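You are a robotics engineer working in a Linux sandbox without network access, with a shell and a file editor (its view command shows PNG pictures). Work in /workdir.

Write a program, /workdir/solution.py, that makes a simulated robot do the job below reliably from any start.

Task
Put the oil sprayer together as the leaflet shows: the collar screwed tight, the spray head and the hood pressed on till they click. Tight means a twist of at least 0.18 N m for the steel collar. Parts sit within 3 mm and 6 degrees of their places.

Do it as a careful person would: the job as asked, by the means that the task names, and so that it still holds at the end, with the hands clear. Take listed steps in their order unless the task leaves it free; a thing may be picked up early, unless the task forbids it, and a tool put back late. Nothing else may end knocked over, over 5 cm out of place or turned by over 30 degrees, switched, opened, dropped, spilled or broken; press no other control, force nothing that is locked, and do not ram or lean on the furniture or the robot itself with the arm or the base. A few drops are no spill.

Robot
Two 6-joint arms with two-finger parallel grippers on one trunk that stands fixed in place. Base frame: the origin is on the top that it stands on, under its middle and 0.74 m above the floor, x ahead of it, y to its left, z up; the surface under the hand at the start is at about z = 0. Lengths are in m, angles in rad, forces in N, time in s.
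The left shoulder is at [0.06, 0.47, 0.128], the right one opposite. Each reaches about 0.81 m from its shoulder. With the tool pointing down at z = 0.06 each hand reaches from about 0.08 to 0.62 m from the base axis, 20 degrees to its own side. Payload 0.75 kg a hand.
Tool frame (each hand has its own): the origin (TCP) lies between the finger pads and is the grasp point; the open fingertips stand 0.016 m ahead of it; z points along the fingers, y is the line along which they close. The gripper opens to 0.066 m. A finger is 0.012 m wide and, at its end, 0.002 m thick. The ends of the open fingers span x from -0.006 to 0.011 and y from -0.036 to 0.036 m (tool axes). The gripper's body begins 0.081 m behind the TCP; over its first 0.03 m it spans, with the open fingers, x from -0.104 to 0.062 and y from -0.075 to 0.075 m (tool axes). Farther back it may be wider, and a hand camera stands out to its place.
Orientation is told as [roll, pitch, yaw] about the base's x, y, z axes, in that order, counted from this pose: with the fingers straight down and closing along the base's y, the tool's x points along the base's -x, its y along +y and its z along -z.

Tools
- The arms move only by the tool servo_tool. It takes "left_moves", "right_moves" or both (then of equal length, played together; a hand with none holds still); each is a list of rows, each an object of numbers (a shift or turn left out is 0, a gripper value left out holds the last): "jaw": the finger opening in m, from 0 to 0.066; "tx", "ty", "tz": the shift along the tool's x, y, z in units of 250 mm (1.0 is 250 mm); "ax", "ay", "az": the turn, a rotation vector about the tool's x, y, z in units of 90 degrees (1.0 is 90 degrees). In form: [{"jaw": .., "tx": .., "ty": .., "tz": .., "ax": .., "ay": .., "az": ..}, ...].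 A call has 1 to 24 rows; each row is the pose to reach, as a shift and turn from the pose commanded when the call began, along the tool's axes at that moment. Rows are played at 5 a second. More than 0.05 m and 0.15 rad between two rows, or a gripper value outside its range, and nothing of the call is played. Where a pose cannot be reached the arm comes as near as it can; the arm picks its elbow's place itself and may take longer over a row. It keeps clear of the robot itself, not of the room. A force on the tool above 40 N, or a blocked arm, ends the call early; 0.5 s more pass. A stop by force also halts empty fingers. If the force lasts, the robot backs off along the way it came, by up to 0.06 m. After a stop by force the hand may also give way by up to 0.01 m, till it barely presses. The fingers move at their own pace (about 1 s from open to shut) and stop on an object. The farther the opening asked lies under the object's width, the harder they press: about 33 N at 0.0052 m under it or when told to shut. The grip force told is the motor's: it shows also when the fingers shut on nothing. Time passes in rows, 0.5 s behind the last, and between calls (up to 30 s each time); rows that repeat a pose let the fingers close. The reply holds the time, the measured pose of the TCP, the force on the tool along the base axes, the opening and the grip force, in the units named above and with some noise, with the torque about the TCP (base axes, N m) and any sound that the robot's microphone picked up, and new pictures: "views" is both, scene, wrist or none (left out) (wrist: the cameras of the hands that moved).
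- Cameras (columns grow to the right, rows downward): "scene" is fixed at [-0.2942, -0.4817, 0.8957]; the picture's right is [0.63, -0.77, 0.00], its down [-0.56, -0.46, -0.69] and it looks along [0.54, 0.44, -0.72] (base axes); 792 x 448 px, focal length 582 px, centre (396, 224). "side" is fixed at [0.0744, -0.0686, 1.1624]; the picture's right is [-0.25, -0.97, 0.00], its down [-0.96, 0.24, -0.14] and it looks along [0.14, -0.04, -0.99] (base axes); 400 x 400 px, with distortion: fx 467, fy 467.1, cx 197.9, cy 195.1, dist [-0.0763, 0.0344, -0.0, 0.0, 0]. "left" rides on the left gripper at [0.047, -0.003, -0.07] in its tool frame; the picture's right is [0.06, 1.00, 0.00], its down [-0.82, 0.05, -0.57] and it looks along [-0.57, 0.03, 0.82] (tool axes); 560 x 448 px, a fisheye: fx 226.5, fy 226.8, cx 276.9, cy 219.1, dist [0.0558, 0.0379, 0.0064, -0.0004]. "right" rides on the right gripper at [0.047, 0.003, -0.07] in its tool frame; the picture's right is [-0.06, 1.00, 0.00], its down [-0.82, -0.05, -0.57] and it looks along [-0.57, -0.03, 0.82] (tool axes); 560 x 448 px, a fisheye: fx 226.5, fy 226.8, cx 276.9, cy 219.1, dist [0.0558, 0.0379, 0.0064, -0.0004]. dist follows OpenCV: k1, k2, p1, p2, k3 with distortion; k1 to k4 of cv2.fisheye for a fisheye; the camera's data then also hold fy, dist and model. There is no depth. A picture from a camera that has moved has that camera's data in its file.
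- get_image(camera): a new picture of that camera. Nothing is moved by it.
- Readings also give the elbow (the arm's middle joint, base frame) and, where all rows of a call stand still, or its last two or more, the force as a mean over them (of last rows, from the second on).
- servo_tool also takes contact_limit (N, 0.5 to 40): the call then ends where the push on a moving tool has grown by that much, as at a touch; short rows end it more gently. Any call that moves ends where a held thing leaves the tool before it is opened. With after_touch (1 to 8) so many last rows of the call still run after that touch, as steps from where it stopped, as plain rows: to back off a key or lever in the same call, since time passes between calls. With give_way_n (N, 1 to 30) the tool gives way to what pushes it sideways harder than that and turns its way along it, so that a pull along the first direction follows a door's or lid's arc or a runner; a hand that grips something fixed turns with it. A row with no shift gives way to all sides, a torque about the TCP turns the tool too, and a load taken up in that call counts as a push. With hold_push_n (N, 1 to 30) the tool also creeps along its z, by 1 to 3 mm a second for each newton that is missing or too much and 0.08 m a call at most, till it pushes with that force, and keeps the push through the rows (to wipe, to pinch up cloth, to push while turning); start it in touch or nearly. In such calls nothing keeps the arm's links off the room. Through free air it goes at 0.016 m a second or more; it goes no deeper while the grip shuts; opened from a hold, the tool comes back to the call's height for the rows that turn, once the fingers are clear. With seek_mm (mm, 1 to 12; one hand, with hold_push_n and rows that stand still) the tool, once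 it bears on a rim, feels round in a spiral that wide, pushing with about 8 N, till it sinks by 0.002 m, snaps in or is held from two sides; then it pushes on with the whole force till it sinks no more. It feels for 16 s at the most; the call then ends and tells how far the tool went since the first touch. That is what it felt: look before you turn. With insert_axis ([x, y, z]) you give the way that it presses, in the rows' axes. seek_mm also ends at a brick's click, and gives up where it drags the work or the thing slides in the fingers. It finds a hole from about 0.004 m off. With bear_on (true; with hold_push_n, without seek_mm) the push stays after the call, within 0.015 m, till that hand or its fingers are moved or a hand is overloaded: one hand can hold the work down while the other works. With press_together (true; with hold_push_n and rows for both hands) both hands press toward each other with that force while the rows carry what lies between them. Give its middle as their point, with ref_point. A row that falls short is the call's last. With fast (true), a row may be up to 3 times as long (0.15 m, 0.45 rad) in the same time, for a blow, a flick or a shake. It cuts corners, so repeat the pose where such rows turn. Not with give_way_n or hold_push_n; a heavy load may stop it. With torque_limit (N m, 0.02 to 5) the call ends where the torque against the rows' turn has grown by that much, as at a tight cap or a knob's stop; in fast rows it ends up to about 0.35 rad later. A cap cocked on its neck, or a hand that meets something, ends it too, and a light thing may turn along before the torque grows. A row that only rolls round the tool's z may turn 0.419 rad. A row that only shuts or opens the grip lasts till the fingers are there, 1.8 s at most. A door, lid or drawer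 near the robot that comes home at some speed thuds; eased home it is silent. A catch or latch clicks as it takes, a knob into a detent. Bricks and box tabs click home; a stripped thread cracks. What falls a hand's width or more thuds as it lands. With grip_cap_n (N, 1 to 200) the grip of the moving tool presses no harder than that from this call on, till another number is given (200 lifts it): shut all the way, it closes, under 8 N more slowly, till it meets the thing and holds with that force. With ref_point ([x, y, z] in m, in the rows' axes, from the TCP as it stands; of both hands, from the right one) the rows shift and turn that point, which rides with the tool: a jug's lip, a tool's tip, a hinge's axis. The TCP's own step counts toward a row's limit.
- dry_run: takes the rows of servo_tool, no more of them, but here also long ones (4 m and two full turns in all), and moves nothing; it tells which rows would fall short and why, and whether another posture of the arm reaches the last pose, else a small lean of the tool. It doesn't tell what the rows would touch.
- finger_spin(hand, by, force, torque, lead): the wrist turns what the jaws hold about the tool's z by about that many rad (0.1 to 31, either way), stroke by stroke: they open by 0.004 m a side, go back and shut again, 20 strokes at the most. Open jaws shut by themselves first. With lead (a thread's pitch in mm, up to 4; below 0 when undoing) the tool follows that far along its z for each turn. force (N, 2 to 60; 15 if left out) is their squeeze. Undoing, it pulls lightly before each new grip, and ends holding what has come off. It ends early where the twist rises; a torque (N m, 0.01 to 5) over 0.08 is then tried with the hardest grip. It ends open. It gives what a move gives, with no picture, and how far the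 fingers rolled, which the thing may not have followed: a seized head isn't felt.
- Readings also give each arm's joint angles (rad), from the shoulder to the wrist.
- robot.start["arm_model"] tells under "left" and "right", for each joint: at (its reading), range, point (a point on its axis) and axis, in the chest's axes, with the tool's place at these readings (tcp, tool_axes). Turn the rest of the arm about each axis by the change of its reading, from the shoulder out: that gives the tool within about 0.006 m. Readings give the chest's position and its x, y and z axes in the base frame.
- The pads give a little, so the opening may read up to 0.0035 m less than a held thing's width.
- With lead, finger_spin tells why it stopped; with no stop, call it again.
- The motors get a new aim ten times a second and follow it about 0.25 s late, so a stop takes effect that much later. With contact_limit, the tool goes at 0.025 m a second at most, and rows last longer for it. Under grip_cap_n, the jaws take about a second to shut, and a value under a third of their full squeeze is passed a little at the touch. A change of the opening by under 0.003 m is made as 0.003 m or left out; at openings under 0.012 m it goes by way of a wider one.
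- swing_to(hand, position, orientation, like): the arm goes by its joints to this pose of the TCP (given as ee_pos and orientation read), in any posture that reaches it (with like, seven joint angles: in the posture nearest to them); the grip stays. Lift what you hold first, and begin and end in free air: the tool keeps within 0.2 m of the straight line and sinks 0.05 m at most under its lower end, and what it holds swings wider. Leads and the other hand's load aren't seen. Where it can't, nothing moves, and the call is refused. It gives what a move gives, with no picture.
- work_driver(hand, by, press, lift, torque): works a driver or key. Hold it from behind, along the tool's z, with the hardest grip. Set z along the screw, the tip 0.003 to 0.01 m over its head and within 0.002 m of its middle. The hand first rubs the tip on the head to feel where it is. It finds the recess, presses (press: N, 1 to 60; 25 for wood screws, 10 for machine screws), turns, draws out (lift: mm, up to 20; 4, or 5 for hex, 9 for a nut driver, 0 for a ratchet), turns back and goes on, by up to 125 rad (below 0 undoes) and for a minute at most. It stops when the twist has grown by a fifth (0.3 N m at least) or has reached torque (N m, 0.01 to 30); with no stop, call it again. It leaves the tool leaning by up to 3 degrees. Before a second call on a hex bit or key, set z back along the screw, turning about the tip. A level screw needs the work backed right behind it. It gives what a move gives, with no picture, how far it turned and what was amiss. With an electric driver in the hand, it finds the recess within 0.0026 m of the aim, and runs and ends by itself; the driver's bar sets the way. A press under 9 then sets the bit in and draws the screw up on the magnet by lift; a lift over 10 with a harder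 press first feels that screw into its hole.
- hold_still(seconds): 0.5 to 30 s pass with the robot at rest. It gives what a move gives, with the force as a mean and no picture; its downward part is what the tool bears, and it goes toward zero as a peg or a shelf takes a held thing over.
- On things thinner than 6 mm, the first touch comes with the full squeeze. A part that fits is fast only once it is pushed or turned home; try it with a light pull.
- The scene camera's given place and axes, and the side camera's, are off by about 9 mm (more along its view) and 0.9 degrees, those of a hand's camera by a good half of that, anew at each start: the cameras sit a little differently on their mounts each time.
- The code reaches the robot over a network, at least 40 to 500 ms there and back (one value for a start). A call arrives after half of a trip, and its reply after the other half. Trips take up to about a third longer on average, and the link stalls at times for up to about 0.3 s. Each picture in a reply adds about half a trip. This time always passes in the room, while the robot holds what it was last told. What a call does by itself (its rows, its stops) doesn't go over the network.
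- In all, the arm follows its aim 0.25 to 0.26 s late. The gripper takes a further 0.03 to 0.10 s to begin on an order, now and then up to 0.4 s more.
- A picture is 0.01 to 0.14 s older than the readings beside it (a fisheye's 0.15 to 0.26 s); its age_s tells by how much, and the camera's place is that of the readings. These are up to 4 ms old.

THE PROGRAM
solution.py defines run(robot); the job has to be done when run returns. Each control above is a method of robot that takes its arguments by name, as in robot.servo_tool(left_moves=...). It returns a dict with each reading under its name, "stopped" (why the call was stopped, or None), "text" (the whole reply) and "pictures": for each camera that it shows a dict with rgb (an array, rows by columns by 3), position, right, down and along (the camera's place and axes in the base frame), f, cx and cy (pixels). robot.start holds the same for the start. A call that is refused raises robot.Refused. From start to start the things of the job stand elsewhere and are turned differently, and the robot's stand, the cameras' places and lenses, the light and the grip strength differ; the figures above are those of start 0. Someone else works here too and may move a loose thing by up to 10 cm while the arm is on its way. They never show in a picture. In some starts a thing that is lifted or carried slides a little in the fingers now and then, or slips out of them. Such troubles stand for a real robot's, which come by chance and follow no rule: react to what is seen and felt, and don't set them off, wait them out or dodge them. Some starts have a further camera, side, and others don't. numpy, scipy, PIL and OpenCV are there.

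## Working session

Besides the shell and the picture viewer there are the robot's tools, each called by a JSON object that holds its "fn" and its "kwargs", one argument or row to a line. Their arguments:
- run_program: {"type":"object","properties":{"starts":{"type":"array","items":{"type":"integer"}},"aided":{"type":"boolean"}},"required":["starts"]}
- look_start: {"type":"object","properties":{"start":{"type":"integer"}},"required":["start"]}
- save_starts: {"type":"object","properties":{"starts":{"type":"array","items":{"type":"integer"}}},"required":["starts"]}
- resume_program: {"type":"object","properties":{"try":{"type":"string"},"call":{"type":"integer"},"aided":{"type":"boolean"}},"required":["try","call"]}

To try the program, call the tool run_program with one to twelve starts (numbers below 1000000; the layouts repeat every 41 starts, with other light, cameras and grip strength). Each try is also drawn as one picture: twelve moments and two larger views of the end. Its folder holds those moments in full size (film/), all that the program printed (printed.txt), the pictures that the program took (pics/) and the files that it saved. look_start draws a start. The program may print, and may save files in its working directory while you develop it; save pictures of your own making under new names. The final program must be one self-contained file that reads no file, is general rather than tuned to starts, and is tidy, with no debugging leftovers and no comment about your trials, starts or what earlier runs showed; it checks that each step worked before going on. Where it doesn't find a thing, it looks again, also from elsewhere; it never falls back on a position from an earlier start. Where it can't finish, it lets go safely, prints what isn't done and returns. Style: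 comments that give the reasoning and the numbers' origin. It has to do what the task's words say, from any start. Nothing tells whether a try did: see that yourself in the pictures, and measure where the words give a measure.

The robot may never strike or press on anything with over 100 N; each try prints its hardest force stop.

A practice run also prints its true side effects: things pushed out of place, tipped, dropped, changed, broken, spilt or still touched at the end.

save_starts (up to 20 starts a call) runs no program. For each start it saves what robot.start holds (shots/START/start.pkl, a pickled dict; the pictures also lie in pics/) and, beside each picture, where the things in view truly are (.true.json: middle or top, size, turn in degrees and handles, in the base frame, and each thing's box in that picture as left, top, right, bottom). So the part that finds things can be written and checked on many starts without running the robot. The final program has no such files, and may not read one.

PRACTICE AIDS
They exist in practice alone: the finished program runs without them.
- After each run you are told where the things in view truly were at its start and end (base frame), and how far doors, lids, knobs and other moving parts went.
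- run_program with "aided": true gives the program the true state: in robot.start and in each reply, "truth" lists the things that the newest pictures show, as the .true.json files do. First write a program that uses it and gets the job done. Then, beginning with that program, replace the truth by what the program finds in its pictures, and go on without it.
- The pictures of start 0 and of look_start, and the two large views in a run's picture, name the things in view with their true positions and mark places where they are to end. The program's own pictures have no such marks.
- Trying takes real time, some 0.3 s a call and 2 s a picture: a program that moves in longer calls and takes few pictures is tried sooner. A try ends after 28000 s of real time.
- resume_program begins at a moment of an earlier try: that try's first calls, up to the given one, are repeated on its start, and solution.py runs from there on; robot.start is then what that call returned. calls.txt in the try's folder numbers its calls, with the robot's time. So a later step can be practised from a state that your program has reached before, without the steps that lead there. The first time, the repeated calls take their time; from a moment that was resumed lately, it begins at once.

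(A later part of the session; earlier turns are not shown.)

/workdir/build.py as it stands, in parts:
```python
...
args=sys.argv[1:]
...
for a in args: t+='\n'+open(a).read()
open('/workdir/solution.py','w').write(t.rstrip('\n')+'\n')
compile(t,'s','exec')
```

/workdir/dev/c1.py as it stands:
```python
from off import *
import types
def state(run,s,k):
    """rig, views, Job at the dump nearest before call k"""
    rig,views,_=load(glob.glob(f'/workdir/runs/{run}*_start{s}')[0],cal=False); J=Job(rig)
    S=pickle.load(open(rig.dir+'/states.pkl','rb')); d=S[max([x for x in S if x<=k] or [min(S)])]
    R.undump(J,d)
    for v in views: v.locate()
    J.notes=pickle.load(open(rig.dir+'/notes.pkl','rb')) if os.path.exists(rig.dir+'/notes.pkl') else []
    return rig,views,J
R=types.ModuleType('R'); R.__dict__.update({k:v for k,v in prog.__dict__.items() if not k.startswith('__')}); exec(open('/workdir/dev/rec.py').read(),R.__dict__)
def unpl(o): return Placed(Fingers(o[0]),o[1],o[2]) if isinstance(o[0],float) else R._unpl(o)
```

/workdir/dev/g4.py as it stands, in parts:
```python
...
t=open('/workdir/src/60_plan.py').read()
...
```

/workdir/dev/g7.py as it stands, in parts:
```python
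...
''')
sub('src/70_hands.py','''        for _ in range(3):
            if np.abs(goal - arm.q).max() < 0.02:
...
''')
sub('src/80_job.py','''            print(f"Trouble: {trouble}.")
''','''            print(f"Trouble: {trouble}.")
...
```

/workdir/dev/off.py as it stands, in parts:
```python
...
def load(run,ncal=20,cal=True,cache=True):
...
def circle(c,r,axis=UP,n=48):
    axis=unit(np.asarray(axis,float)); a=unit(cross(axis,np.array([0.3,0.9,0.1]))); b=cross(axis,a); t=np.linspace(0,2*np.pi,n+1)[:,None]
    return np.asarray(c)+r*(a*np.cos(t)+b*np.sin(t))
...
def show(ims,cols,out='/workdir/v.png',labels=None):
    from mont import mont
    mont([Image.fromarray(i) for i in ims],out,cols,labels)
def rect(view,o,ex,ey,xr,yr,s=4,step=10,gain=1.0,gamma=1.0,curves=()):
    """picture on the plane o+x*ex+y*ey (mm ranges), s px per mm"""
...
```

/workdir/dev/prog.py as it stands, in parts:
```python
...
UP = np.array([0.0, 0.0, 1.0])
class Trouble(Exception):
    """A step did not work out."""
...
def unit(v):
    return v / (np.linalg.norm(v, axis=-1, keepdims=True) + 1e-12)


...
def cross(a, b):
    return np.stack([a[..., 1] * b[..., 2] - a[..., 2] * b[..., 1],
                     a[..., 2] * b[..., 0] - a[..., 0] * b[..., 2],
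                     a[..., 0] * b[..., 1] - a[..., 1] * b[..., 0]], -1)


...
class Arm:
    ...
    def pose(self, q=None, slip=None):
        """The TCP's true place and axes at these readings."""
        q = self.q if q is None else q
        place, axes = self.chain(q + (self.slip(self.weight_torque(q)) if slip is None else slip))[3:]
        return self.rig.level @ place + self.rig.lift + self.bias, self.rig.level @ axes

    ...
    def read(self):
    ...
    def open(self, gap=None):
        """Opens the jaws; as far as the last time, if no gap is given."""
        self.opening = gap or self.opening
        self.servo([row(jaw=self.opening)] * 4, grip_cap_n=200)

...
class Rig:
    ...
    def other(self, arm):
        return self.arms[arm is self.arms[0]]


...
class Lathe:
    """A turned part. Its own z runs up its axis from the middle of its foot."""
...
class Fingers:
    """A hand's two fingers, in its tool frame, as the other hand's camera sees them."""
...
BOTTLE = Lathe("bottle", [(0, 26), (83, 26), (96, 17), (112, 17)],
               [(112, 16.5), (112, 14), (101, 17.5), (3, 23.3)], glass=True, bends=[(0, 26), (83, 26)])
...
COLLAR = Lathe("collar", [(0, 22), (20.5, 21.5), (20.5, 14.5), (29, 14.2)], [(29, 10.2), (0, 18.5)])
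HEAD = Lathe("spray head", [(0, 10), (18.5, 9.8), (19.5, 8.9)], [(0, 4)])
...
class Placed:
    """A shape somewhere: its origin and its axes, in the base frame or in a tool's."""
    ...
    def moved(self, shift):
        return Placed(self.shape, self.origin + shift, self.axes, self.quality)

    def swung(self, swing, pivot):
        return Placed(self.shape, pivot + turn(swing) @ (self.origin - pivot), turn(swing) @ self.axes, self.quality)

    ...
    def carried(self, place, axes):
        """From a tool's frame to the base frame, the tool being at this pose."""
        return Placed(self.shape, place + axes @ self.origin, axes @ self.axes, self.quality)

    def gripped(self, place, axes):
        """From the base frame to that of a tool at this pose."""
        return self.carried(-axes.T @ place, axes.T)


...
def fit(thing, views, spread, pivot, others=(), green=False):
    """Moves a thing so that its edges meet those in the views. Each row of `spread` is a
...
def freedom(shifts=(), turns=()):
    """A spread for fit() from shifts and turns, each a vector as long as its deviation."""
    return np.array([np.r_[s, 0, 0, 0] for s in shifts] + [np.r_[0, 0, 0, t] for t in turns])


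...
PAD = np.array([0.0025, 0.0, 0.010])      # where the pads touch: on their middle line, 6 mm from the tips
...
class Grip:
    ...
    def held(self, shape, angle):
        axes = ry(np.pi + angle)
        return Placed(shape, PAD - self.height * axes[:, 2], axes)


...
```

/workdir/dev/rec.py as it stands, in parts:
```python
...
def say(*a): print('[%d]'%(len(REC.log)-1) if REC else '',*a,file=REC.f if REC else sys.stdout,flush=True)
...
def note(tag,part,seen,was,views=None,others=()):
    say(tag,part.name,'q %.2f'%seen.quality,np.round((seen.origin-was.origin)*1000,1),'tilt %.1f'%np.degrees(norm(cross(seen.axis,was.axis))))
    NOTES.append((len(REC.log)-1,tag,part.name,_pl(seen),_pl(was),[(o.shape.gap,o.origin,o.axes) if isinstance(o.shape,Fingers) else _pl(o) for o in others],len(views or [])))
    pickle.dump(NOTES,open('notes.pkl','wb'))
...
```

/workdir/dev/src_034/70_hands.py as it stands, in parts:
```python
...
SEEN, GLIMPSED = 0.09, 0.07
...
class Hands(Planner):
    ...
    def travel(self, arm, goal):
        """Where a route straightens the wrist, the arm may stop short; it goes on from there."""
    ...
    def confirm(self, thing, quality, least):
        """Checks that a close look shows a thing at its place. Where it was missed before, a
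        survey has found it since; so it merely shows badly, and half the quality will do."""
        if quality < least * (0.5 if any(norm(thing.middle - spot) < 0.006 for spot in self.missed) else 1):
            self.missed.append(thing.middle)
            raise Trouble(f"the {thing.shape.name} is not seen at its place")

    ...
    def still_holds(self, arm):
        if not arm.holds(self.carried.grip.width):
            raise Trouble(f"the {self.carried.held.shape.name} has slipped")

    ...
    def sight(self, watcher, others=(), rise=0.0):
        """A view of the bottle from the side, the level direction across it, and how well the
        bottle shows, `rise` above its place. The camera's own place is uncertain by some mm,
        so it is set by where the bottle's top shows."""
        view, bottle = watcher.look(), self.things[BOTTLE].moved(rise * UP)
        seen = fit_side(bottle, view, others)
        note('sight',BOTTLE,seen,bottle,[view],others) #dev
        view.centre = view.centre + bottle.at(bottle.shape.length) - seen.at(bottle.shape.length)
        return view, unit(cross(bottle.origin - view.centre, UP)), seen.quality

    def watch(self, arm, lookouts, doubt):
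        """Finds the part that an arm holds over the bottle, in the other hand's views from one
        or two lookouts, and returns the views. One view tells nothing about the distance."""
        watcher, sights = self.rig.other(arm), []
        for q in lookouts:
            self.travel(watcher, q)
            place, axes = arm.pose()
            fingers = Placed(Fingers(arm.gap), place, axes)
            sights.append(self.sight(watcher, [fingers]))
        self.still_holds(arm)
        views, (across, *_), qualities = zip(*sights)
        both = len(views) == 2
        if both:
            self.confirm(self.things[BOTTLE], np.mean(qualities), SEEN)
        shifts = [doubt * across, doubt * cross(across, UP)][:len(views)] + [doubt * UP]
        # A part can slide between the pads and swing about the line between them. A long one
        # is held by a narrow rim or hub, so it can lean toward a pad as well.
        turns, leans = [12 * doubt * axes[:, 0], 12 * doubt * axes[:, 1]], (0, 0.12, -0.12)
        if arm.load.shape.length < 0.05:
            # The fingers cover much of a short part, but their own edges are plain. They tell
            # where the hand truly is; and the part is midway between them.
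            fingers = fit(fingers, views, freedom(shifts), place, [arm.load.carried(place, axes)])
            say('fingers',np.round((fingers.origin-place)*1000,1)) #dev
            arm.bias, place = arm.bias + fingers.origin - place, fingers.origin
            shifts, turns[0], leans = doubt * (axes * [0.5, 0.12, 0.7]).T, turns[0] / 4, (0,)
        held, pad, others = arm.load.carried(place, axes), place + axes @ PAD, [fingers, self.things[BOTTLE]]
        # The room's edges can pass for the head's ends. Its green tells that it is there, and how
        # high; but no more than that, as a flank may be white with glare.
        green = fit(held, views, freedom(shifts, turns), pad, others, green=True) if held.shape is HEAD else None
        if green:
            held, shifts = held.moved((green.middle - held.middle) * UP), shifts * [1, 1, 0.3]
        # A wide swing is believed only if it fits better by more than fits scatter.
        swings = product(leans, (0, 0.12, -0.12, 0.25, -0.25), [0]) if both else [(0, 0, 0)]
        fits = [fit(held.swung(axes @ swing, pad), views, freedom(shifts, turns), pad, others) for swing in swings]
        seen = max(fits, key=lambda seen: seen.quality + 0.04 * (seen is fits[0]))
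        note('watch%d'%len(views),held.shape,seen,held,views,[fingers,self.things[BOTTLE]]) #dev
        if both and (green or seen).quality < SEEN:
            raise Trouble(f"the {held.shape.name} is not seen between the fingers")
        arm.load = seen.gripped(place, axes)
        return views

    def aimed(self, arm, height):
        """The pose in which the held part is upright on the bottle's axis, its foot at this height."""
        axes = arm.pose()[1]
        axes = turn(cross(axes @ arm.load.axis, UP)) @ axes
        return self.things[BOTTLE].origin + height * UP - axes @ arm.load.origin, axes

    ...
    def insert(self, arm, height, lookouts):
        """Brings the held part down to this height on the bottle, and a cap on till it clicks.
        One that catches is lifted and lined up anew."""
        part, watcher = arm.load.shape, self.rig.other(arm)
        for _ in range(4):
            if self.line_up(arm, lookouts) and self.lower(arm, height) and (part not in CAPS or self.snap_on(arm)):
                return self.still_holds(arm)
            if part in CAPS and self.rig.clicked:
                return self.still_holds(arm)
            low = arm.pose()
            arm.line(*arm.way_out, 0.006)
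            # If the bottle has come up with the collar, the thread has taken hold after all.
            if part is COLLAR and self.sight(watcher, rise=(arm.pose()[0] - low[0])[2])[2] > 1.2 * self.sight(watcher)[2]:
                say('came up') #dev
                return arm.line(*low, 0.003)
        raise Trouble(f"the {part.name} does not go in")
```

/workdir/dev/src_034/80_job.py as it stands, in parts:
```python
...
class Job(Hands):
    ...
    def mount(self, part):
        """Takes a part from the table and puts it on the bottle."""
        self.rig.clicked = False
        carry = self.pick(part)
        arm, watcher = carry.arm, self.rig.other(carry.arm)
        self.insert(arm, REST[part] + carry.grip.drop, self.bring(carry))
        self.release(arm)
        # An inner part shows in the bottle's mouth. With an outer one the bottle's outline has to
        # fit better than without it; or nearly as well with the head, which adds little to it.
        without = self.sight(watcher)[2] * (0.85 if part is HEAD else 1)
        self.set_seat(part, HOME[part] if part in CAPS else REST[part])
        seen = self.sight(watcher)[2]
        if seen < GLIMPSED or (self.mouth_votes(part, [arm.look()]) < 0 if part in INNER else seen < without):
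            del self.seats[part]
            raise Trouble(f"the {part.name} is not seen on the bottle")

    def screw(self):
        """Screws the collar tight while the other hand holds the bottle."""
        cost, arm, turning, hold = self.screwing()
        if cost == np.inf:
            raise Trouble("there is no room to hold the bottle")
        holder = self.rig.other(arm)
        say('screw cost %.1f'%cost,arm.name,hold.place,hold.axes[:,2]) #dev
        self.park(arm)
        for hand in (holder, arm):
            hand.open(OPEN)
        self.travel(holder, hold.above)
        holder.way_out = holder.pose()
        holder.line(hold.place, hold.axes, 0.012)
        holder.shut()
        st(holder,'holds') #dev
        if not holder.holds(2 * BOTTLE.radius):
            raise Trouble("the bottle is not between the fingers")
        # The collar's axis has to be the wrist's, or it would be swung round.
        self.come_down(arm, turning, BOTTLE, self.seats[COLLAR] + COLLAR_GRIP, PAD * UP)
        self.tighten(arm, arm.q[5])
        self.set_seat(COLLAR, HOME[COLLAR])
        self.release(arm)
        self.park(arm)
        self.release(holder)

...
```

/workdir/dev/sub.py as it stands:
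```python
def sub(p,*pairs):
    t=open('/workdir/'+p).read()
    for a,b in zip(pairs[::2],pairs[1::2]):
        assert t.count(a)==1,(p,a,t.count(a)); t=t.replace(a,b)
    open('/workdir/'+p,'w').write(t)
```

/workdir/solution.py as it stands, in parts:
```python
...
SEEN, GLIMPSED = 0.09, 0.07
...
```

```bash
cd /workdir/dev; cat > t23.py <<'E'
from c1 import *
D=[d for d in pickle.load(open('/tmp/collars.pkl','rb')) if d[2]=='collar']
for d in D:
    for v in d[3]: v.free=np.float32(v.free)
def ev(tag,shape,ty):
    R=[]
    for name,k,part,ws,o,ax,gap,fo,fa in D:
        f=Placed(Fingers(gap),fo,fa); held=Placed(shape,o,ax); pad=fo+fa@PAD; doubt=.003
        s=fit(held,ws,freedom(doubt*(fa*[.5,.12,.7]).T,[3*doubt*fa[:,0],ty*fa[:,1]]),pad,[f])
        d=(s.origin-held.origin)@fa*1e3; t=np.degrees(cross(held.axis,s.axis)@fa); cam=np.sign(sum(unit((v.centre-o)*[1,1,0]) for v in ws)@fa[:,0])
        R.append((s.quality,d[0],d[0]*cam,d[2],t[1]*cam))
    R=np.array(R); print(tag,ty,'q, x, x*cam, z, ty*cam: mean',R.mean(0).round(2),'sd',R.std(0).round(2),'max x %.1f'%abs(R[:,1]-R[:,1].mean()).max())
top=[(20.5, 14.5), (29, 14.2)]
M={'now':COLLAR,
 'r21.5':Lathe('c',[(0,21.5),(20.5,21.3)]+top,[(29,10.2),(0,18.5)]),
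 'h1':Lathe('c',[(1,21.8),(20.5,21.5)]+top,[(29,10.2),(0,18.5)]),
 'h1 r21.5 19':Lathe('c',[(1,21.5),(20.5,21.3)]+top,[(29,10.2),(0,19)]),
 'h1 sh':Lathe('c',[(1,21.6),(19.5,21.5),(21,20),(21,14.3),(29,14)],[(29,10.2),(0,19)])}
for n,m in M.items():
    for ty in (0.036,0.009): ev(n,m,ty)
# mean picture in the collar's own frame
ims=[]
for name,k,part,ws,o,ax,gap,fo,fa in D[:12]:
    f=Placed(Fingers(gap),fo,fa); s=fit(Placed(COLLAR,o,ax),ws,freedom(.003*(fa*[.5,.12,.7]).T,[.009*fa[:,0],.009*fa[:,1]]),fo,[f])
    v=max(ws,key=lambda v:abs(unit(v.centre-o)@fa[:,0])); ex=unit(cross(s.axis,v.centre-o))
    ims.append(rect(v,s.origin,ex,-s.axis,(-26,26),(-32,6),s=7.5,step=0))
    for h,r in COLLAR.profile*1e3:
        for sg in(1,-1): cv2.circle(ims[-1],(int((26+sg*r)*7.5),int((32-h)*7.5)),2,(255,0,0),-1)
show(ims[:8],4)
E
python3 t23.py
```

```text
now 0.036 q, x, x*cam, z, ty*cam: mean [ 0.19  0.86 -0.7   0.09 -2.29] sd [0.03 0.85 0.98 1.75 1.63] max x 2.1
now 0.009 q, x, x*cam, z, ty*cam: mean [ 0.16  0.7  -0.51  0.41 -0.42] sd [0.04 1.11 1.2  1.66 0.51] max x 3.6
r21.5 0.036 q, x, x*cam, z, ty*cam: mean [ 0.19  0.71 -0.49  0.22 -2.08] sd [0.04 1.01 1.14 1.76 1.35] max x 3.1
r21.5 0.009 q, x, x*cam, z, ty*cam: mean [ 0.17  0.43 -0.17  0.54 -0.34] sd [0.04 1.15 1.21 1.67 0.52] max x 3.4
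h1 0.036 q, x, x*cam, z, ty*cam: mean [ 0.16  0.7  -0.4   0.25 -1.08] sd [0.03 0.87 1.05 1.36 1.62] max x 2.3
h1 0.009 q, x, x*cam, z, ty*cam: mean [ 0.15  0.62 -0.42  0.36 -0.37] sd [0.04 0.8  0.92 1.31 0.39] max x 2.1
h1 r21.5 19 0.036 q, x, x*cam, z, ty*cam: mean [ 0.16  0.5  -0.13  0.48 -1.09] sd [0.03 1.01 1.12 1.34 1.68] max x 3.7
h1 r21.5 19 0.009 q, x, x*cam, z, ty*cam: mean [ 0.15  0.43 -0.13  0.5  -0.32] sd [0.03 1.04 1.12 1.36 0.45] max x 3.5
h1 sh 0.036 q, x, x*cam, z, ty*cam: mean [ 0.15  0.52 -0.27  0.36 -1.21] sd [0.03 0.8  0.92 1.31 1.51] max x 2.1
h1 sh 0.009 q, x, x*cam, z, ty*cam: mean [ 0.14  0.43 -0.16  0.51 -0.34] sd [0.03 0.87 0.95 1.66 0.37] max x 2.1
```

View /workdir/v.png

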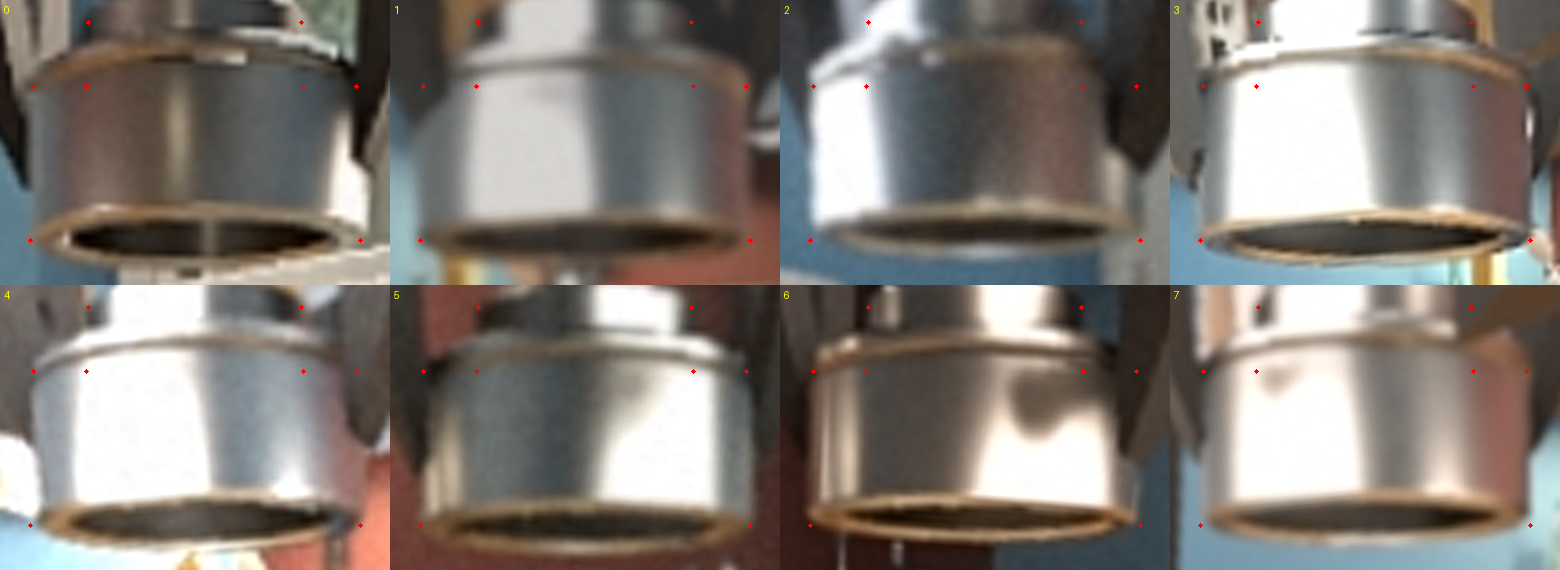

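```bash
cd /workdir && cat > /tmp/e.py <<'E'
import sys; sys.path.insert(0,'/workdir/dev')
from sub import sub
t=open('/workdir/src/70_hands.py').read()
a=t.index('    def watch('); b=t.index('    def aimed(')
new='''    def watch(self, arm, lookouts, doubt):
        """Finds the part that an arm holds over the bottle, in the other hand's views from one
        or two lookouts, and returns the views."""
        watcher, bottle, sights = self.rig.other(arm), self.things[BOTTLE], []
        for q in lookouts:
            self.travel(watcher, q)
            place, axes = arm.pose()
            fingers = Placed(Fingers(arm.gap), place, axes)
            sights.append(self.sight(watcher, [fingers]))
        self.still_holds(arm)
        views, qualities = zip(*sights)
        both = len(views) == 2
        if both:
            self.confirm(bottle, np.mean(qualities), SEEN)

        def spread(shifts, turns=()):
            """A single view tells nothing about the distance, nor about a lean toward it."""
            ahead = unit((bottle.origin - views[0].centre) * [1, 1, 0])
            return freedom(shifts, turns) if both else freedom([shift - shift @ ahead * ahead for shift in shifts],
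                                                               [swing @ ahead * ahead for swing in turns])

        # A part can slide between the pads and swing about the line between them. A long one
        # is held by a narrow rim or hub, so it can lean toward a pad as well.
        shifts, turns, leans = doubt * np.eye(3), [12 * doubt * axes[:, 0], 12 * doubt * axes[:, 1]], (0, 0.12, -0.12)
        if arm.load.shape.length < 0.05:
            # The fingers cover much of a short part, but their own edges are plain. They tell
            # where the hand truly is; and the part is midway between them.
            fingers = fit(fingers, views, spread(shifts), place, [arm.load.carried(place, axes)])
            say('fingers',np.round((fingers.origin-place)*1000,1)) #dev
            arm.bias, place = arm.bias + fingers.origin - place, fingers.origin
            shifts, turns[0], leans = doubt * (axes * [0.5, 0.12, 0.7]).T, turns[0] / 4, (0,)
        held, pad, others = arm.load.carried(place, axes), place + axes @ PAD, [fingers, bottle]
        # The room's edges can pass for the head's ends. Its green tells that it is there, and how
        # high; but no more than that, as a flank may be white with glare.
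        green = fit(held, views, spread(shifts, turns), pad, others, green=True) if held.shape is HEAD else None
        if green:
            held, shifts = held.moved((green.middle - held.middle) * UP), shifts * [1, 1, 0.3]
        # A wide swing is believed only if it fits better by more than fits scatter.
        swings = product(leans, (0, 0.12, -0.12, 0.25, -0.25), [0]) if both else [(0, 0, 0)]
        fits = [fit(held.swung(axes @ swing, pad), views, spread(shifts, turns), pad, others) for swing in swings]
        seen = max(fits, key=lambda seen: seen.quality + 0.04 * (seen is fits[0]))
        note('watch%d'%len(views),held.shape,seen,held,views,others) #dev
        if both and (green or seen).quality < SEEN:
            raise Trouble(f"the {held.shape.name} is not seen between the fingers")
        arm.load = seen.gripped(place, axes)
        return views

'''
open('/workdir/src/70_hands.py','w').write(t[:a]+new+t[b:])
sub('src/70_hands.py','''        """A view of the bottle from the side, the level direction across it, and how well the
        bottle shows, `rise` above its place. The camera's own place is uncertain by some mm,
        so it is set by where the bottle's top shows."""''','''        """A view of the bottle from the side, and how well the bottle shows, `rise` above its place.
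        The camera's own place is uncertain by some mm, so it is set by where the bottle's top shows."""''',
'return view, unit(cross(bottle.origin - view.centre, UP)), seen.quality','return view, seen.quality',
'[2])[2] > 1.2 * self.sight(watcher)[2]:','[2])[1] > 1.2 * self.sight(watcher)[1]:')
sub('src/80_job.py','self.sight(watcher)[2] * (','self.sight(watcher)[1] * (','seen = self.sight(watcher)[2]','seen = self.sight(watcher)[1]')
E
python3 /tmp/e.py; grep -n "sight(" src/*.py; python3 build.py dev/rec.py dev/main.py
```

```text
src/70_hands.py:136:    def sight(self, watcher, others=(), rise=0.0):
src/70_hands.py:153:            sights.append(self.sight(watcher, [fingers]))
src/70_hands.py:290:            if part is COLLAR and self.sight(watcher, rise=(arm.pose()[0] - low[0])[2])[1] > 1.2 * self.sight(watcher)[1]:
src/80_job.py:151:        without = self.sight(watcher)[1] * (0.85 if part is HEAD else 1)
src/80_job.py:153:        seen = self.sight(watcher)[1]
```

{"fn": "run_program", "kwargs": {
  "starts": [162,163,164,165,166,167,168]
}}

```text
start 162: the program ran to its end; ended at 706 s after 291 calls; force stops 0; side effects: none; picture: runs/036_start162/film.png
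truly, at the start (base frame, m): glass sprayer bottle middle [0.288, -0.206, 0.068], turned 55.0 degrees; steel filter tube middle [0.32, 0.196, 0.059], turned 125.0 degrees; white spray pump middle [0.348, 0.039, 0.023], turned -175.0 degrees; steel collar middle [0.24, -0.072, 0.027], turned 88.0 degrees; green spray head middle [0.147, -0.145, 0.022], turned -67.0 degrees; pale green hood middle [0.361, -0.074, 0.032], turned -19.0 degrees; drying block middle [0.247, 0.215, 0.032], turned -89.0 degrees
truly, at the end (base frame, m): glass sprayer bottle middle [0.233, 0.011, 0.068], turned 85.0 degrees; steel filter tube middle [0.232, 0.01, 0.079], turned 49.0 degrees; white spray pump middle [0.233, 0.011, 0.098], turned -50.0 degrees; steel collar middle [0.233, 0.011, 0.125], turned 108.0 degrees; green spray head middle [0.233, 0.011, 0.157], turned -82.0 degrees; pale green hood middle [0.233, 0.011, 0.152], turned 26.0 degrees; drying block middle [0.247, 0.215, 0.032], turned -89.0 degrees; small maple board middle [0.249, 0.05, 0.006], turned -89.0 degrees
The oil sprayer is put together.

start 163: the program ran to its end; ended at 827 s after 353 calls; force stops 0; side effects: none; picture: runs/036_start163/film.png
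truly, at the start (base frame, m): glass sprayer bottle middle [0.323, -0.247, 0.068], turned 94.0 degrees; steel filter tube middle [0.41, -0.186, 0.059], turned 156.0 degrees; white spray pump middle [0.362, 0.203, 0.023], turned -180.0 degrees; steel collar middle [0.404, 0.042, 0.027], turned 161.0 degrees; green spray head middle [0.23, 0.073, 0.022], turned -153.0 degrees; pale green hood middle [0.321, -0.114, 0.032], turned -152.0 degrees; drying block middle [0.299, 0.16, 0.032], turned -89.0 degrees; small maple board middle [0.303, -0.005, 0.006], turned -89.0 degrees; oil sprayer leaflet middle [0.567, 0.042, 0.133], turned -89.0 degrees
truly, at the end (base frame, m): glass sprayer bottle middle [0.207, -0.015, 0.068], turned 101.0 degrees; steel filter tube middle [0.207, -0.015, 0.079], turned 127.0 degrees; white spray pump middle [0.208, -0.015, 0.098], turned -62.0 degrees; steel collar middle [0.207, -0.015, 0.125], turned -133.0 degrees; green spray head middle [0.208, -0.015, 0.157], turned -153.0 degrees; pale green hood middle [0.207, -0.015, 0.152], turned -122.0 degrees; drying block middle [0.299, 0.16, 0.032], turned -89.0 degrees
Trouble: the collar is not seen at its place.
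The oil sprayer is put together.

start 164: the program ran to its end; ended at 669 s after 302 calls; force stops 0; side effects: none; picture: runs/036_start164/film.png
truly, at the start (base frame, m): glass sprayer bottle middle [0.216, -0.158, 0.068], turned 66.0 degrees; steel filter tube middle [0.287, 0.172, 0.059], turned 145.0 degrees; white spray pump middle [0.287, -0.007, 0.023], turned 102.0 degrees; steel collar middle [0.342, 0.096, 0.027], turned 8.0 degrees; green spray head middle [0.154, -0.223, 0.022], turned 167.0 degrees; pale green hood middle [0.3, -0.129, 0.032], turned 102.0 degrees; oil sprayer leaflet middle [0.507, -0.062, 0.133], turned -90.0 degrees; drying block middle [0.243, 0.131, 0.032], turned -89.0 degrees
truly, at the end (base frame, m): glass sprayer bottle middle [0.202, 0.014, 0.068], turned 96.0 degrees; steel filter tube middle [0.202, 0.014, 0.079], turned 94.0 degrees; white spray pump middle [0.202, 0.014, 0.098], turned 153.0 degrees; steel collar middle [0.202, 0.014, 0.125], turned 121.0 degrees; green spray head middle [0.202, 0.014, 0.157], turned 138.0 degrees; pale green hood middle [0.202, 0.014, 0.152], turned 118.0 degrees; drying block middle [0.243, 0.131, 0.032], turned -89.0 degrees
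The oil sprayer is put together.

start 165: the program ran to its end; ended at 663 s after 300 calls; force stops 0; side effects: none; picture: runs/036_start165/film.png
truly, at the start (base frame, m): glass sprayer bottle middle [0.432, 0.243, 0.068], turned 58.0 degrees; steel filter tube middle [0.353, 0.064, 0.059], turned 164.0 degrees; white spray pump middle [0.446, -0.029, 0.023], turned 44.0 degrees; steel collar middle [0.436, -0.146, 0.027], turned -44.0 degrees; green spray head middle [0.229, -0.204, 0.022], turned -118.0 degrees; pale green hood middle [0.426, 0.092, 0.032], turned 34.0 degrees; drying block middle [0.346, 0.16, 0.032], turned -92.0 degrees; small maple board middle [0.342, -0.005, 0.006], turned -92.0 degrees; oil sprayer leaflet middle [0.618, 0.034, 0.133], turned -90.0 degrees
truly, at the end (base frame, m): glass sprayer bottle middle [0.237, -0.011, 0.068], turned -3.0 degrees; steel filter tube middle [0.237, -0.011, 0.079], turned 166.0 degrees; white spray pump middle [0.237, -0.012, 0.098], turned 163.0 degrees; steel collar middle [0.237, -0.011, 0.125], turned -70.0 degrees; green spray head middle [0.237, -0.012, 0.157], turned -88.0 degrees; pale green hood middle [0.237, -0.011, 0.152], turned -12.0 degrees; drying block middle [0.346, 0.16, 0.032], turned -92.0 degrees
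The oil sprayer is put together.

start 166: the program ran to its end; ended at 934 s after 355 calls; force stops 0; side effects: none; picture: runs/036_start166/film.png
truly, at the start (base frame, m): glass sprayer bottle middle [0.318, 0.0, 0.068], turned -90.0 degrees; steel filter tube middle [0.331, -0.153, 0.059], turned 96.0 degrees; white spray pump middle [0.42, 0.209, 0.023], turned 171.0 degrees; steel collar middle [0.465, -0.032, 0.027], turned -123.0 degrees; green spray head middle [0.199, -0.107, 0.01], turned 160.0 degrees; pale green hood middle [0.44, -0.197, 0.032], turned 150.0 degrees; drying block middle [0.358, 0.165, 0.032], turned -90.0 degrees; small maple board middle [0.358, 0.0, 0.006], turned -90.0 degrees; oil sprayer leaflet middle [0.613, 0.0, 0.133], turned -90.0 degrees
truly, at the end (base frame, m): glass sprayer bottle middle [0.257, 0.0, 0.068], turned -60.0 degrees; steel filter tube middle [0.257, 0.0, 0.079], turned 127.0 degrees; white spray pump middle [0.257, 0.0, 0.098], turned 2.0 degrees; steel collar middle [0.257, 0.0, 0.125], turned -89.0 degrees; green spray head middle [0.257, 0.0, 0.157], turned -65.0 degrees; pale green hood middle [0.257, 0.0, 0.152], turned -166.0 degrees; drying block middle [0.358, 0.165, 0.032], turned -90.0 degrees
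Trouble: the collar is not seen at its place.
The oil sprayer is put together.

start 167: the program ran to its end; ended at 709 s after 263 calls; force stops 0; side effects: none; picture: runs/036_start167/film.png
truly, at the start (base frame, m): glass sprayer bottle middle [0.213, 0.005, 0.068], turned -23.0 degrees; steel filter tube middle [0.317, 0.032, 0.059], turned 179.0 degrees; white spray pump middle [0.303, 0.241, 0.023], turned 0.0 degrees; steel collar middle [0.365, 0.123, 0.027], turned -72.0 degrees; green spray head middle [0.174, -0.137, 0.022], turned -23.0 degrees; pale green hood middle [0.262, -0.172, 0.032], turned -154.0 degrees; drying block middle [0.251, 0.218, 0.032], turned -92.0 degrees; oil sprayer leaflet middle [0.524, 0.166, 0.133], turned -92.0 degrees; small maple board middle [0.246, 0.053, 0.006], turned -92.0 degrees
truly, at the end (base frame, m): glass sprayer bottle middle [0.214, 0.001, 0.068], turned -25.0 degrees; steel filter tube middle [0.214, 0.0, 0.079], turned -83.0 degrees; white spray pump middle [0.214, 0.001, 0.098], turned -25.0 degrees; steel collar middle [0.214, 0.001, 0.125], turned 51.0 degrees; green spray head middle [0.214, 0.0, 0.157], turned 67.0 degrees; pale green hood middle [0.214, 0.001, 0.152], turned 132.0 degrees; drying block middle [0.251, 0.218, 0.032], turned -92.0 degrees; oil sprayer leaflet middle [0.524, 0.166, 0.133], turned -92.0 degrees; small maple board middle [0.246, 0.053, 0.006], turned -92.0 degrees
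The oil sprayer is put together.

start 168: the program ran to its end; ended at 654 s after 273 calls; force stops 0; side effects: none; picture: runs/036_start168/film.png
truly, at the start (base frame, m): glass sprayer bottle middle [0.265, -0.186, 0.068], turned 103.0 degrees; steel filter tube middle [0.355, 0.051, 0.059], turned -40.0 degrees; white spray pump middle [0.363, -0.111, 0.023], turned -94.0 degrees; steel collar middle [0.289, -0.304, 0.027], turned -58.0 degrees; green spray head middle [0.214, -0.299, 0.022], turned 93.0 degrees; pale green hood middle [0.36, -0.287, 0.032], turned -11.0 degrees; small maple board middle [0.302, -0.102, 0.006], turned -90.0 degrees; herb rub tin middle [0.038, 0.665, 0.012], turned -79.0 degrees
truly, at the end (base frame, m): glass sprayer bottle middle [0.207, 0.017, 0.068], turned 117.0 degrees; steel filter tube middle [0.207, 0.016, 0.079], turned -34.0 degrees; white spray pump middle [0.207, 0.017, 0.098], turned -107.0 degrees; steel collar middle [0.207, 0.017, 0.125], turned -99.0 degrees; green spray head middle [0.207, 0.017, 0.157], turned 18.0 degrees; pale green hood middle [0.207, 0.017, 0.152], turned 3.0 degrees; small maple board middle [0.302, -0.102, 0.006], turned -90.0 degrees; drying block middle [0.303, 0.063, 0.032], turned -90.0 degrees
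The oil sprayer is put together.
```

```bash
cd /workdir; rm -rf dev/src_036; cp -r src dev/src_036; python3 dev/sum.py 036 | sed -E 's/ L[-+][0-4](\([0-9]+N\))?//g; s/ t0\.[0-2][0-9]*//g' | cut -c1-200; for s in 163 166; do grep "search steel\|search collar\|down collar" runs/036_start$s/out.txt | cut -c1-120; done; df -h /workdir | tail -1
```

```text
start162 min sight [0.07, 0.1, 0.1] over ['0.16'] 
   filter: w0.28/0.6 off0.1 
   pump: w0.17/0.3 off0.9 
   collar: w0.25/2.2 neck0.12[0.4,0.,0.,] off0.6 stop@12.78 t0.3 t0.41 t0.44 t0.49 
   spray: sf w0.14/1.0 off0.1 sf P12T@135.5 
   hood: w0.27/1.4 off0.3 P12T@120.6
start163 min sight [0.08, 0.13, 0.14] over ['0.07'] 
   filter: w0.20/0.6 sf off1.2 
   pump: w0.25/1.3 sf off0.7 sf 
   collar: 
   ![152] TROUBLE the collar is not seen at its place 
   collar: w0.21/2.7 neck0.11[0.5,1.,-0.,] off0.9 sf stop@12.65 t0.39 t0.37 t0.43 t0.39 t0.41 t0.48 
   spray: w0.28/0.1 off0.6 P12T@136.5 
   hood: w0.27/0.5 off0.2 P12T@120.3
start164 min sight [0.06, 0.09, 0.09] over ['0.19'] 
   filter: w0.32/0.5 off0.2 
   pump: w0.16/0.7 off0.7 
   collar: w0.23/1.1 neck0.17[-0.4,0.1,0.,] sf off0.9 sf sf stop@12.79 t0.39 t0.51 
   spray: w0.27/0.7 L-5 off0.0 P12T@137.9 
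   hood: w0.37/0.8 off0.7 sf sf P12T@120.5
start165 min sight [0.05, 0.11, 0.15] over ['0.22'] 
   filter: w0.25/0.7 sf off0.5 
   pump: w0.24/0.9 off0.4 
   collar: w0.20/2.0 neck0.10[-0.,-0.5,0.,] off0.3 sf stop@12.61 t0.32 t0.35 t0.34 t0.34 t0.35 t0.32 t0.31 t0.37 t0.42 stop@12.63 t0.43 
   spray: w0.19/1.2 off1.0 P12T@135.7 
   hood: w0.24/0.7 off0.3 P12T@118.9
start166 min sight [0.06, 0.08, 0.11] over ['0.15'] sf 
   filter: w0.21/3.7 off0.7 
   pump: w0.27/3.1 sf off2.8 w0.24/0.2 off0.6 
   collar: 
   ![155] TROUBLE the collar is not seen at its place 
   collar: w0.19/2.8 neck0.15[-0.9,0.5,-0.,] off0.8 stop@12.62 t0.37 t0.37 t0.37 t0.3 t0.3 t0.32 stop@12.64 t0.4 
   spray: w0.23/1.1 off0.4 P12T@135.9 
   hood: w0.30/2.0 off0.4 P12T@120.9
start167 min sight [0.03, 0.07, 0.1] over ['0.14'] 
   filter: w0.22/0.5 off0.3 
   pump: w0.16/1.2 off0.4 
   collar: w0.17/3.5 neck0.10[-0.,0.6,0.,] off1.0 stop@12.62 t0.37 t0.42 t0.43 t0.46 
   spray: w0.22/0.1 off0.2 P12T@136.6 
   hood: w0.35/1.3 sf off0.2 P12T@119.9
start168 min sight [0.06, 0.12, 0.13] over ['0.14'] 
   filter: w0.27/0.2 off0.4 sf 
   pump: w0.24/1.2 off0.7 
   collar: w0.18/1.0 neck0.15[0.,0.,0.] sf off1.3 sf stop@12.73 t0.35 t0.41 t0.48 
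   spray: w0.29/2.6 off0.5 P12T@135. 
   hood: w0.34/0.4 off0.4 P12T@119.8
[48] search collar merit 0.190 ('standing', array([0.3992, 0.038 , 0.0272]), 0.25, dict_values([]))
[152] down collar q 0.02 [-10.2  -2.5   0. ] tilt 0.0
[197] search collar merit 0.166 ('standing', array([0.3247, 0.0103, 0.0265]), 0.22, dict_values([]))
[201] down collar q 0.30 [ 0.5 -1.1 -0.1] tilt 0.0
[203] down collar q 0.32 [0.1 0.2 1.1] tilt 0.0
[48] search collar merit 0.177 ('standing', array([ 0.4603, -0.0315,  0.0274]), 0.25, dict_values([]))
[155] down collar q 0.05 [-4.4 -0.5 -0.2] tilt 0.0
[200] search collar merit 0.152 ('standing', array([ 0.4059, -0.0575,  0.0274]), 0.2, dict_values([]))
[204] down collar q 0.26 [0.1 1.5 0.1] tilt 0.0
[206] down collar q 0.24 [-0.1 -0.4  0.9] tilt 0.0
/dev/vda        252G   15G   67G  18% /
```

```bash
cd /workdir && cat > /tmp/e.py <<'E'
import sys; sys.path.insert(0,'/workdir/dev')
from sub import sub
sub('src/80_job.py','''        holder.way_out = holder.pose()
''','''        self.confirm(self.things[BOTTLE], self.sight(holder)[1], GLIMPSED)
        holder.way_out = holder.pose()
''')
E
python3 /tmp/e.py; python3 build.py; python3 -m pyflakes solution.py 2>&1 | head; python3 - <<'E'
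import ast,re,collections
t=open('/workdir/solution.py').read(); T=ast.parse(t)
names=collections.Counter(re.findall(r'\w+',re.sub(r'#.*','',t)))
defs=set()
for n in ast.walk(T):
    if isinstance(n,(ast.FunctionDef,ast.ClassDef)): defs.add(n.name)
    if isinstance(n,ast.Name) and isinstance(n.ctx,ast.Store): defs.add(n.id)
    if isinstance(n,ast.Attribute) and isinstance(n.ctx,ast.Store): defs.add(n.attr)
    if isinstance(n,ast.arg): defs.add(n.arg)
print('once:',[d for d in defs if names[d]<2])
for f in ast.walk(T):
    if isinstance(f,ast.FunctionDef):
        st={n.id for n in ast.walk(f) if isinstance(n,ast.Name) and isinstance(n.ctx,ast.Store)}|{a.arg for a in f.args.args}
        ld={n.id for n in ast.walk(f) if isinstance(n,ast.Name) and isinstance(n.ctx,ast.Load)}
        if st-ld-{'_','self'}: print(f.name,st-ld-{'_','self'})
L=t.splitlines(); print(len(L),'long',[(i+1,len(l)) for i,l in enumerate(L) if len(l)>128])
for i,l in enumerate(L):
    if l.startswith('# -----') and (L[i-1] or L[i-2] or not L[i-3]): print('spacing',i+1,l)
print(re.findall(r'.*\b(?:say|note|dump|st)\(.*',t))
E
python3 build.py dev/rec.py dev/main.py
```

```text
python3.13: No module named pyflakes
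once: []
outline {'eye'}
1860 long [(91, 130), (1560, 138)]
spacing 1027 # ---------------------------------------------------------------- planning
[]
```

{"fn": "run_program", "kwargs": {
  "starts": [169,170,171,172,173,174,175]
}}

```text
start 169: the program ran to its end; ended at 661 s after 267 calls; force stops 0; side effects: none; picture: runs/037_start169/film.png
truly, at the start (base frame, m): glass sprayer bottle middle [0.163, -0.06, 0.068], turned -116.0 degrees; steel filter tube middle [0.29, 0.135, 0.059], turned 130.0 degrees; white spray pump middle [0.222, 0.002, 0.024], turned 108.0 degrees; steel collar middle [0.243, -0.067, 0.027], turned 41.0 degrees; green spray head middle [0.104, 0.094, 0.022], turned -80.0 degrees; pale green hood middle [0.25, -0.222, 0.032], turned 132.0 degrees; oil sprayer leaflet middle [0.464, -0.008, 0.133], turned -90.0 degrees; drying block middle [0.208, 0.165, 0.032], turned -90.0 degrees; small maple board middle [0.208, 0.0, 0.006], turned -90.0 degrees
truly, at the end (base frame, m): glass sprayer bottle middle [0.184, 0.036, 0.068], turned -69.0 degrees; steel filter tube middle [0.185, 0.036, 0.079], turned 107.0 degrees; white spray pump middle [0.185, 0.036, 0.098], turned -49.0 degrees; steel collar middle [0.184, 0.036, 0.125], turned 18.0 degrees; green spray head middle [0.185, 0.036, 0.157], turned -111.0 degrees; pale green hood middle [0.184, 0.036, 0.152], turned 118.0 degrees; drying block middle [0.208, 0.165, 0.032], turned -90.0 degrees
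The oil sprayer is put together.

start 170: the program ran to its end; ended at 665 s after 284 calls; force stops 0; side effects: none; picture: runs/037_start170/film.png
truly, at the start (base frame, m): glass sprayer bottle middle [0.268, 0.0, 0.068], turned -90.0 degrees; steel filter tube middle [0.299, 0.075, 0.059], turned 65.0 degrees; white spray pump middle [0.421, -0.043, 0.023], turned 28.0 degrees; steel collar middle [0.424, 0.024, 0.027], turned 63.0 degrees; green spray head middle [0.174, -0.133, 0.022], turned -116.0 degrees; pale green hood middle [0.311, -0.147, 0.032], turned 108.0 degrees; drying block middle [0.308, 0.165, 0.032], turned -90.0 degrees; small maple board middle [0.308, 0.0, 0.006], turned -90.0 degrees; oil sprayer leaflet middle [0.563, 0.0, 0.133], turned -90.0 degrees
truly, at the end (base frame, m): glass sprayer bottle middle [0.269, -0.001, 0.068], turned -88.0 degrees; steel filter tube middle [0.27, -0.001, 0.079], turned 85.0 degrees; white spray pump middle [0.269, 0.0, 0.098], turned -158.0 degrees; steel collar middle [0.269, -0.001, 0.125], turned 10.0 degrees; green spray head middle [0.269, 0.0, 0.157], turned -56.0 degrees; pale green hood middle [0.269, -0.001, 0.152], turned 106.0 degrees; drying block middle [0.308, 0.165, 0.032], turned -90.0 degrees
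The oil sprayer is put together.

start 171: the program ran to its end; ended at 748 s after 288 calls; force stops 0; side effects: none; picture: runs/037_start171/film.png
truly, at the start (base frame, m): glass sprayer bottle middle [0.317, -0.04, 0.068], turned 176.0 degrees; steel filter tube middle [0.437, 0.126, 0.059], turned -50.0 degrees; white spray pump middle [0.441, 0.065, 0.023], turned -102.0 degrees; steel collar middle [0.457, -0.007, 0.027], turned 8.0 degrees; green spray head middle [0.251, 0.121, 0.022], turned -19.0 degrees; pale green hood middle [0.363, -0.113, 0.032], turned -43.0 degrees; drying block middle [0.348, 0.202, 0.032], turned -90.0 degrees; small maple board middle [0.347, 0.037, 0.006], turned -90.0 degrees; oil sprayer leaflet middle [0.621, 0.018, 0.133], turned -88.0 degrees
truly, at the end (base frame, m): glass sprayer bottle middle [0.244, -0.002, 0.068], turned 174.0 degrees; steel filter tube middle [0.244, -0.002, 0.079], turned -67.0 degrees; white spray pump middle [0.244, -0.002, 0.098], turned 15.0 degrees; steel collar middle [0.244, -0.002, 0.125], turned 25.0 degrees; green spray head middle [0.244, -0.002, 0.157], turned -34.0 degrees; pale green hood middle [0.244, -0.002, 0.152], turned -58.0 degrees; drying block middle [0.348, 0.202, 0.032], turned -90.0 degrees
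The oil sprayer is put together.

start 172: the program ran to its end; ended at 702 s after 288 calls; force stops 0; side effects: none; picture: runs/037_start172/film.png
truly, at the start (base frame, m): glass sprayer bottle middle [0.26, -0.079, 0.068], turned -42.0 degrees; steel filter tube middle [0.316, 0.024, 0.059], turned -80.0 degrees; white spray pump middle [0.389, 0.059, 0.023], turned 12.0 degrees; steel collar middle [0.424, -0.046, 0.027], turned -14.0 degrees; green spray head middle [0.239, 0.075, 0.022], turned 98.0 degrees; pale green hood middle [0.399, -0.174, 0.032], turned 48.0 degrees; drying block middle [0.308, 0.115, 0.032], turned -90.0 degrees; small maple board middle [0.308, -0.05, 0.006], turned -90.0 degrees; oil sprayer leaflet middle [0.57, 0.003, 0.133], turned -88.0 degrees
truly, at the end (base frame, m): glass sprayer bottle middle [0.21, -0.044, 0.068], turned -72.0 degrees; steel filter tube middle [0.21, -0.044, 0.079], turned -62.0 degrees; white spray pump middle [0.211, -0.045, 0.098], turned -133.0 degrees; steel collar middle [0.21, -0.044, 0.125], turned -144.0 degrees; green spray head middle [0.211, -0.045, 0.157], turned 8.0 degrees; pale green hood middle [0.21, -0.044, 0.152], turned 32.0 degrees; drying block middle [0.308, 0.115, 0.032], turned -90.0 degrees; small maple board middle [0.308, -0.05, 0.006], turned -90.0 degrees
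The oil sprayer is put together.

start 173: the program ran to its end; ended at 726 s after 278 calls; force stops 0; side effects: none; picture: runs/037_start173/film.png
truly, at the start (base frame, m): glass sprayer bottle middle [0.168, -0.061, 0.068], turned 33.0 degrees; steel filter tube middle [0.299, -0.159, 0.059], turned -22.0 degrees; white spray pump middle [0.28, 0.239, 0.023], turned 150.0 degrees; steel collar middle [0.328, -0.096, 0.027], turned 167.0 degrees; green spray head middle [0.049, -0.116, 0.01], turned 75.0 degrees; pale green hood middle [0.227, 0.019, 0.032], turned -128.0 degrees; oil sprayer leaflet middle [0.477, -0.05, 0.133], turned -88.0 degrees; drying block middle [0.208, 0.165, 0.032], turned -90.0 degrees; small maple board middle [0.208, 0.0, 0.006], turned -90.0 degrees
truly, at the end (base frame, m): glass sprayer bottle middle [0.167, -0.027, 0.068], turned 45.0 degrees; steel filter tube middle [0.167, -0.027, 0.079], turned -51.0 degrees; white spray pump middle [0.167, -0.027, 0.098], turned -23.0 degrees; steel collar middle [0.167, -0.027, 0.125], turned 4.0 degrees; green spray head middle [0.167, -0.027, 0.157], turned 120.0 degrees; pale green hood middle [0.167, -0.027, 0.152], turned -113.0 degrees; drying block middle [0.208, 0.165, 0.032], turned -90.0 degrees
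The oil sprayer is put together.

start 174: the program ran to its end; ended at 768 s after 274 calls; force stops 0; side effects: none; picture: runs/037_start174/film.png
truly, at the start (base frame, m): glass sprayer bottle middle [0.164, -0.158, 0.068], turned 107.0 degrees; steel filter tube middle [0.237, -0.111, 0.059], turned 103.0 degrees; white spray pump middle [0.209, 0.206, 0.076], turned -90.0 degrees; steel collar middle [0.303, 0.091, 0.027], turned -162.0 degrees; green spray head middle [0.104, -0.053, 0.022], turned 142.0 degrees; pale green hood middle [0.25, -0.229, 0.032], turned -12.0 degrees; oil sprayer leaflet middle [0.473, 0.027, 0.133], turned -90.0 degrees; drying block middle [0.208, 0.165, 0.032], turned -90.0 degrees; small maple board middle [0.208, 0.0, 0.006], turned -90.0 degrees
truly, at the end (base frame, m): glass sprayer bottle middle [0.243, -0.003, 0.068], turned 150.0 degrees; steel filter tube middle [0.243, -0.004, 0.079], turned 86.0 degrees; white spray pump middle [0.243, -0.003, 0.098], turned -93.0 degrees; steel collar middle [0.243, -0.003, 0.125], turned 80.0 degrees; green spray head middle [0.243, -0.004, 0.157], turned 140.0 degrees; pale green hood middle [0.243, -0.003, 0.152], turned 15.0 degrees; drying block middle [0.209, 0.166, 0.032], turned -90.0 degrees
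The oil sprayer is put together.

start 175: the program ran to its end; ended at 982 s after 386 calls; force stops 0; side effects: none; picture: runs/037_start175/film.png
truly, at the start (base frame, m): glass sprayer bottle middle [0.212, 0.0, 0.068], turned -90.0 degrees; steel filter tube middle [0.296, -0.047, 0.059], turned -12.0 degrees; white spray pump middle [0.32, 0.173, 0.023], turned 150.0 degrees; steel collar middle [0.323, 0.117, 0.027], turned 104.0 degrees; green spray head middle [0.133, 0.031, 0.022], turned -89.0 degrees; pale green hood middle [0.286, -0.212, 0.032], turned 77.0 degrees; small maple board middle [0.252, 0.0, 0.006], turned -90.0 degrees; oil sprayer leaflet middle [0.515, 0.018, 0.133], turned -88.0 degrees; drying block middle [0.251, 0.165, 0.032], turned -90.0 degrees
truly, at the end (base frame, m): glass sprayer bottle middle [0.217, 0.0, 0.068], turned -91.0 degrees; steel filter tube middle [0.218, -0.001, 0.079], turned -84.0 degrees; white spray pump middle [0.217, 0.0, 0.098], turned -73.0 degrees; steel collar middle [0.217, 0.0, 0.125], turned -133.0 degrees; green spray head middle [0.217, 0.0, 0.157], turned 19.0 degrees; pale green hood middle [0.217, 0.0, 0.152], turned 105.0 degrees; drying block middle [0.251, 0.165, 0.032], turned -90.0 degrees
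Trouble: the pump is not seen between the fingers.
Trouble: the spray head is not seen at its place.
The oil sprayer is put together.
```

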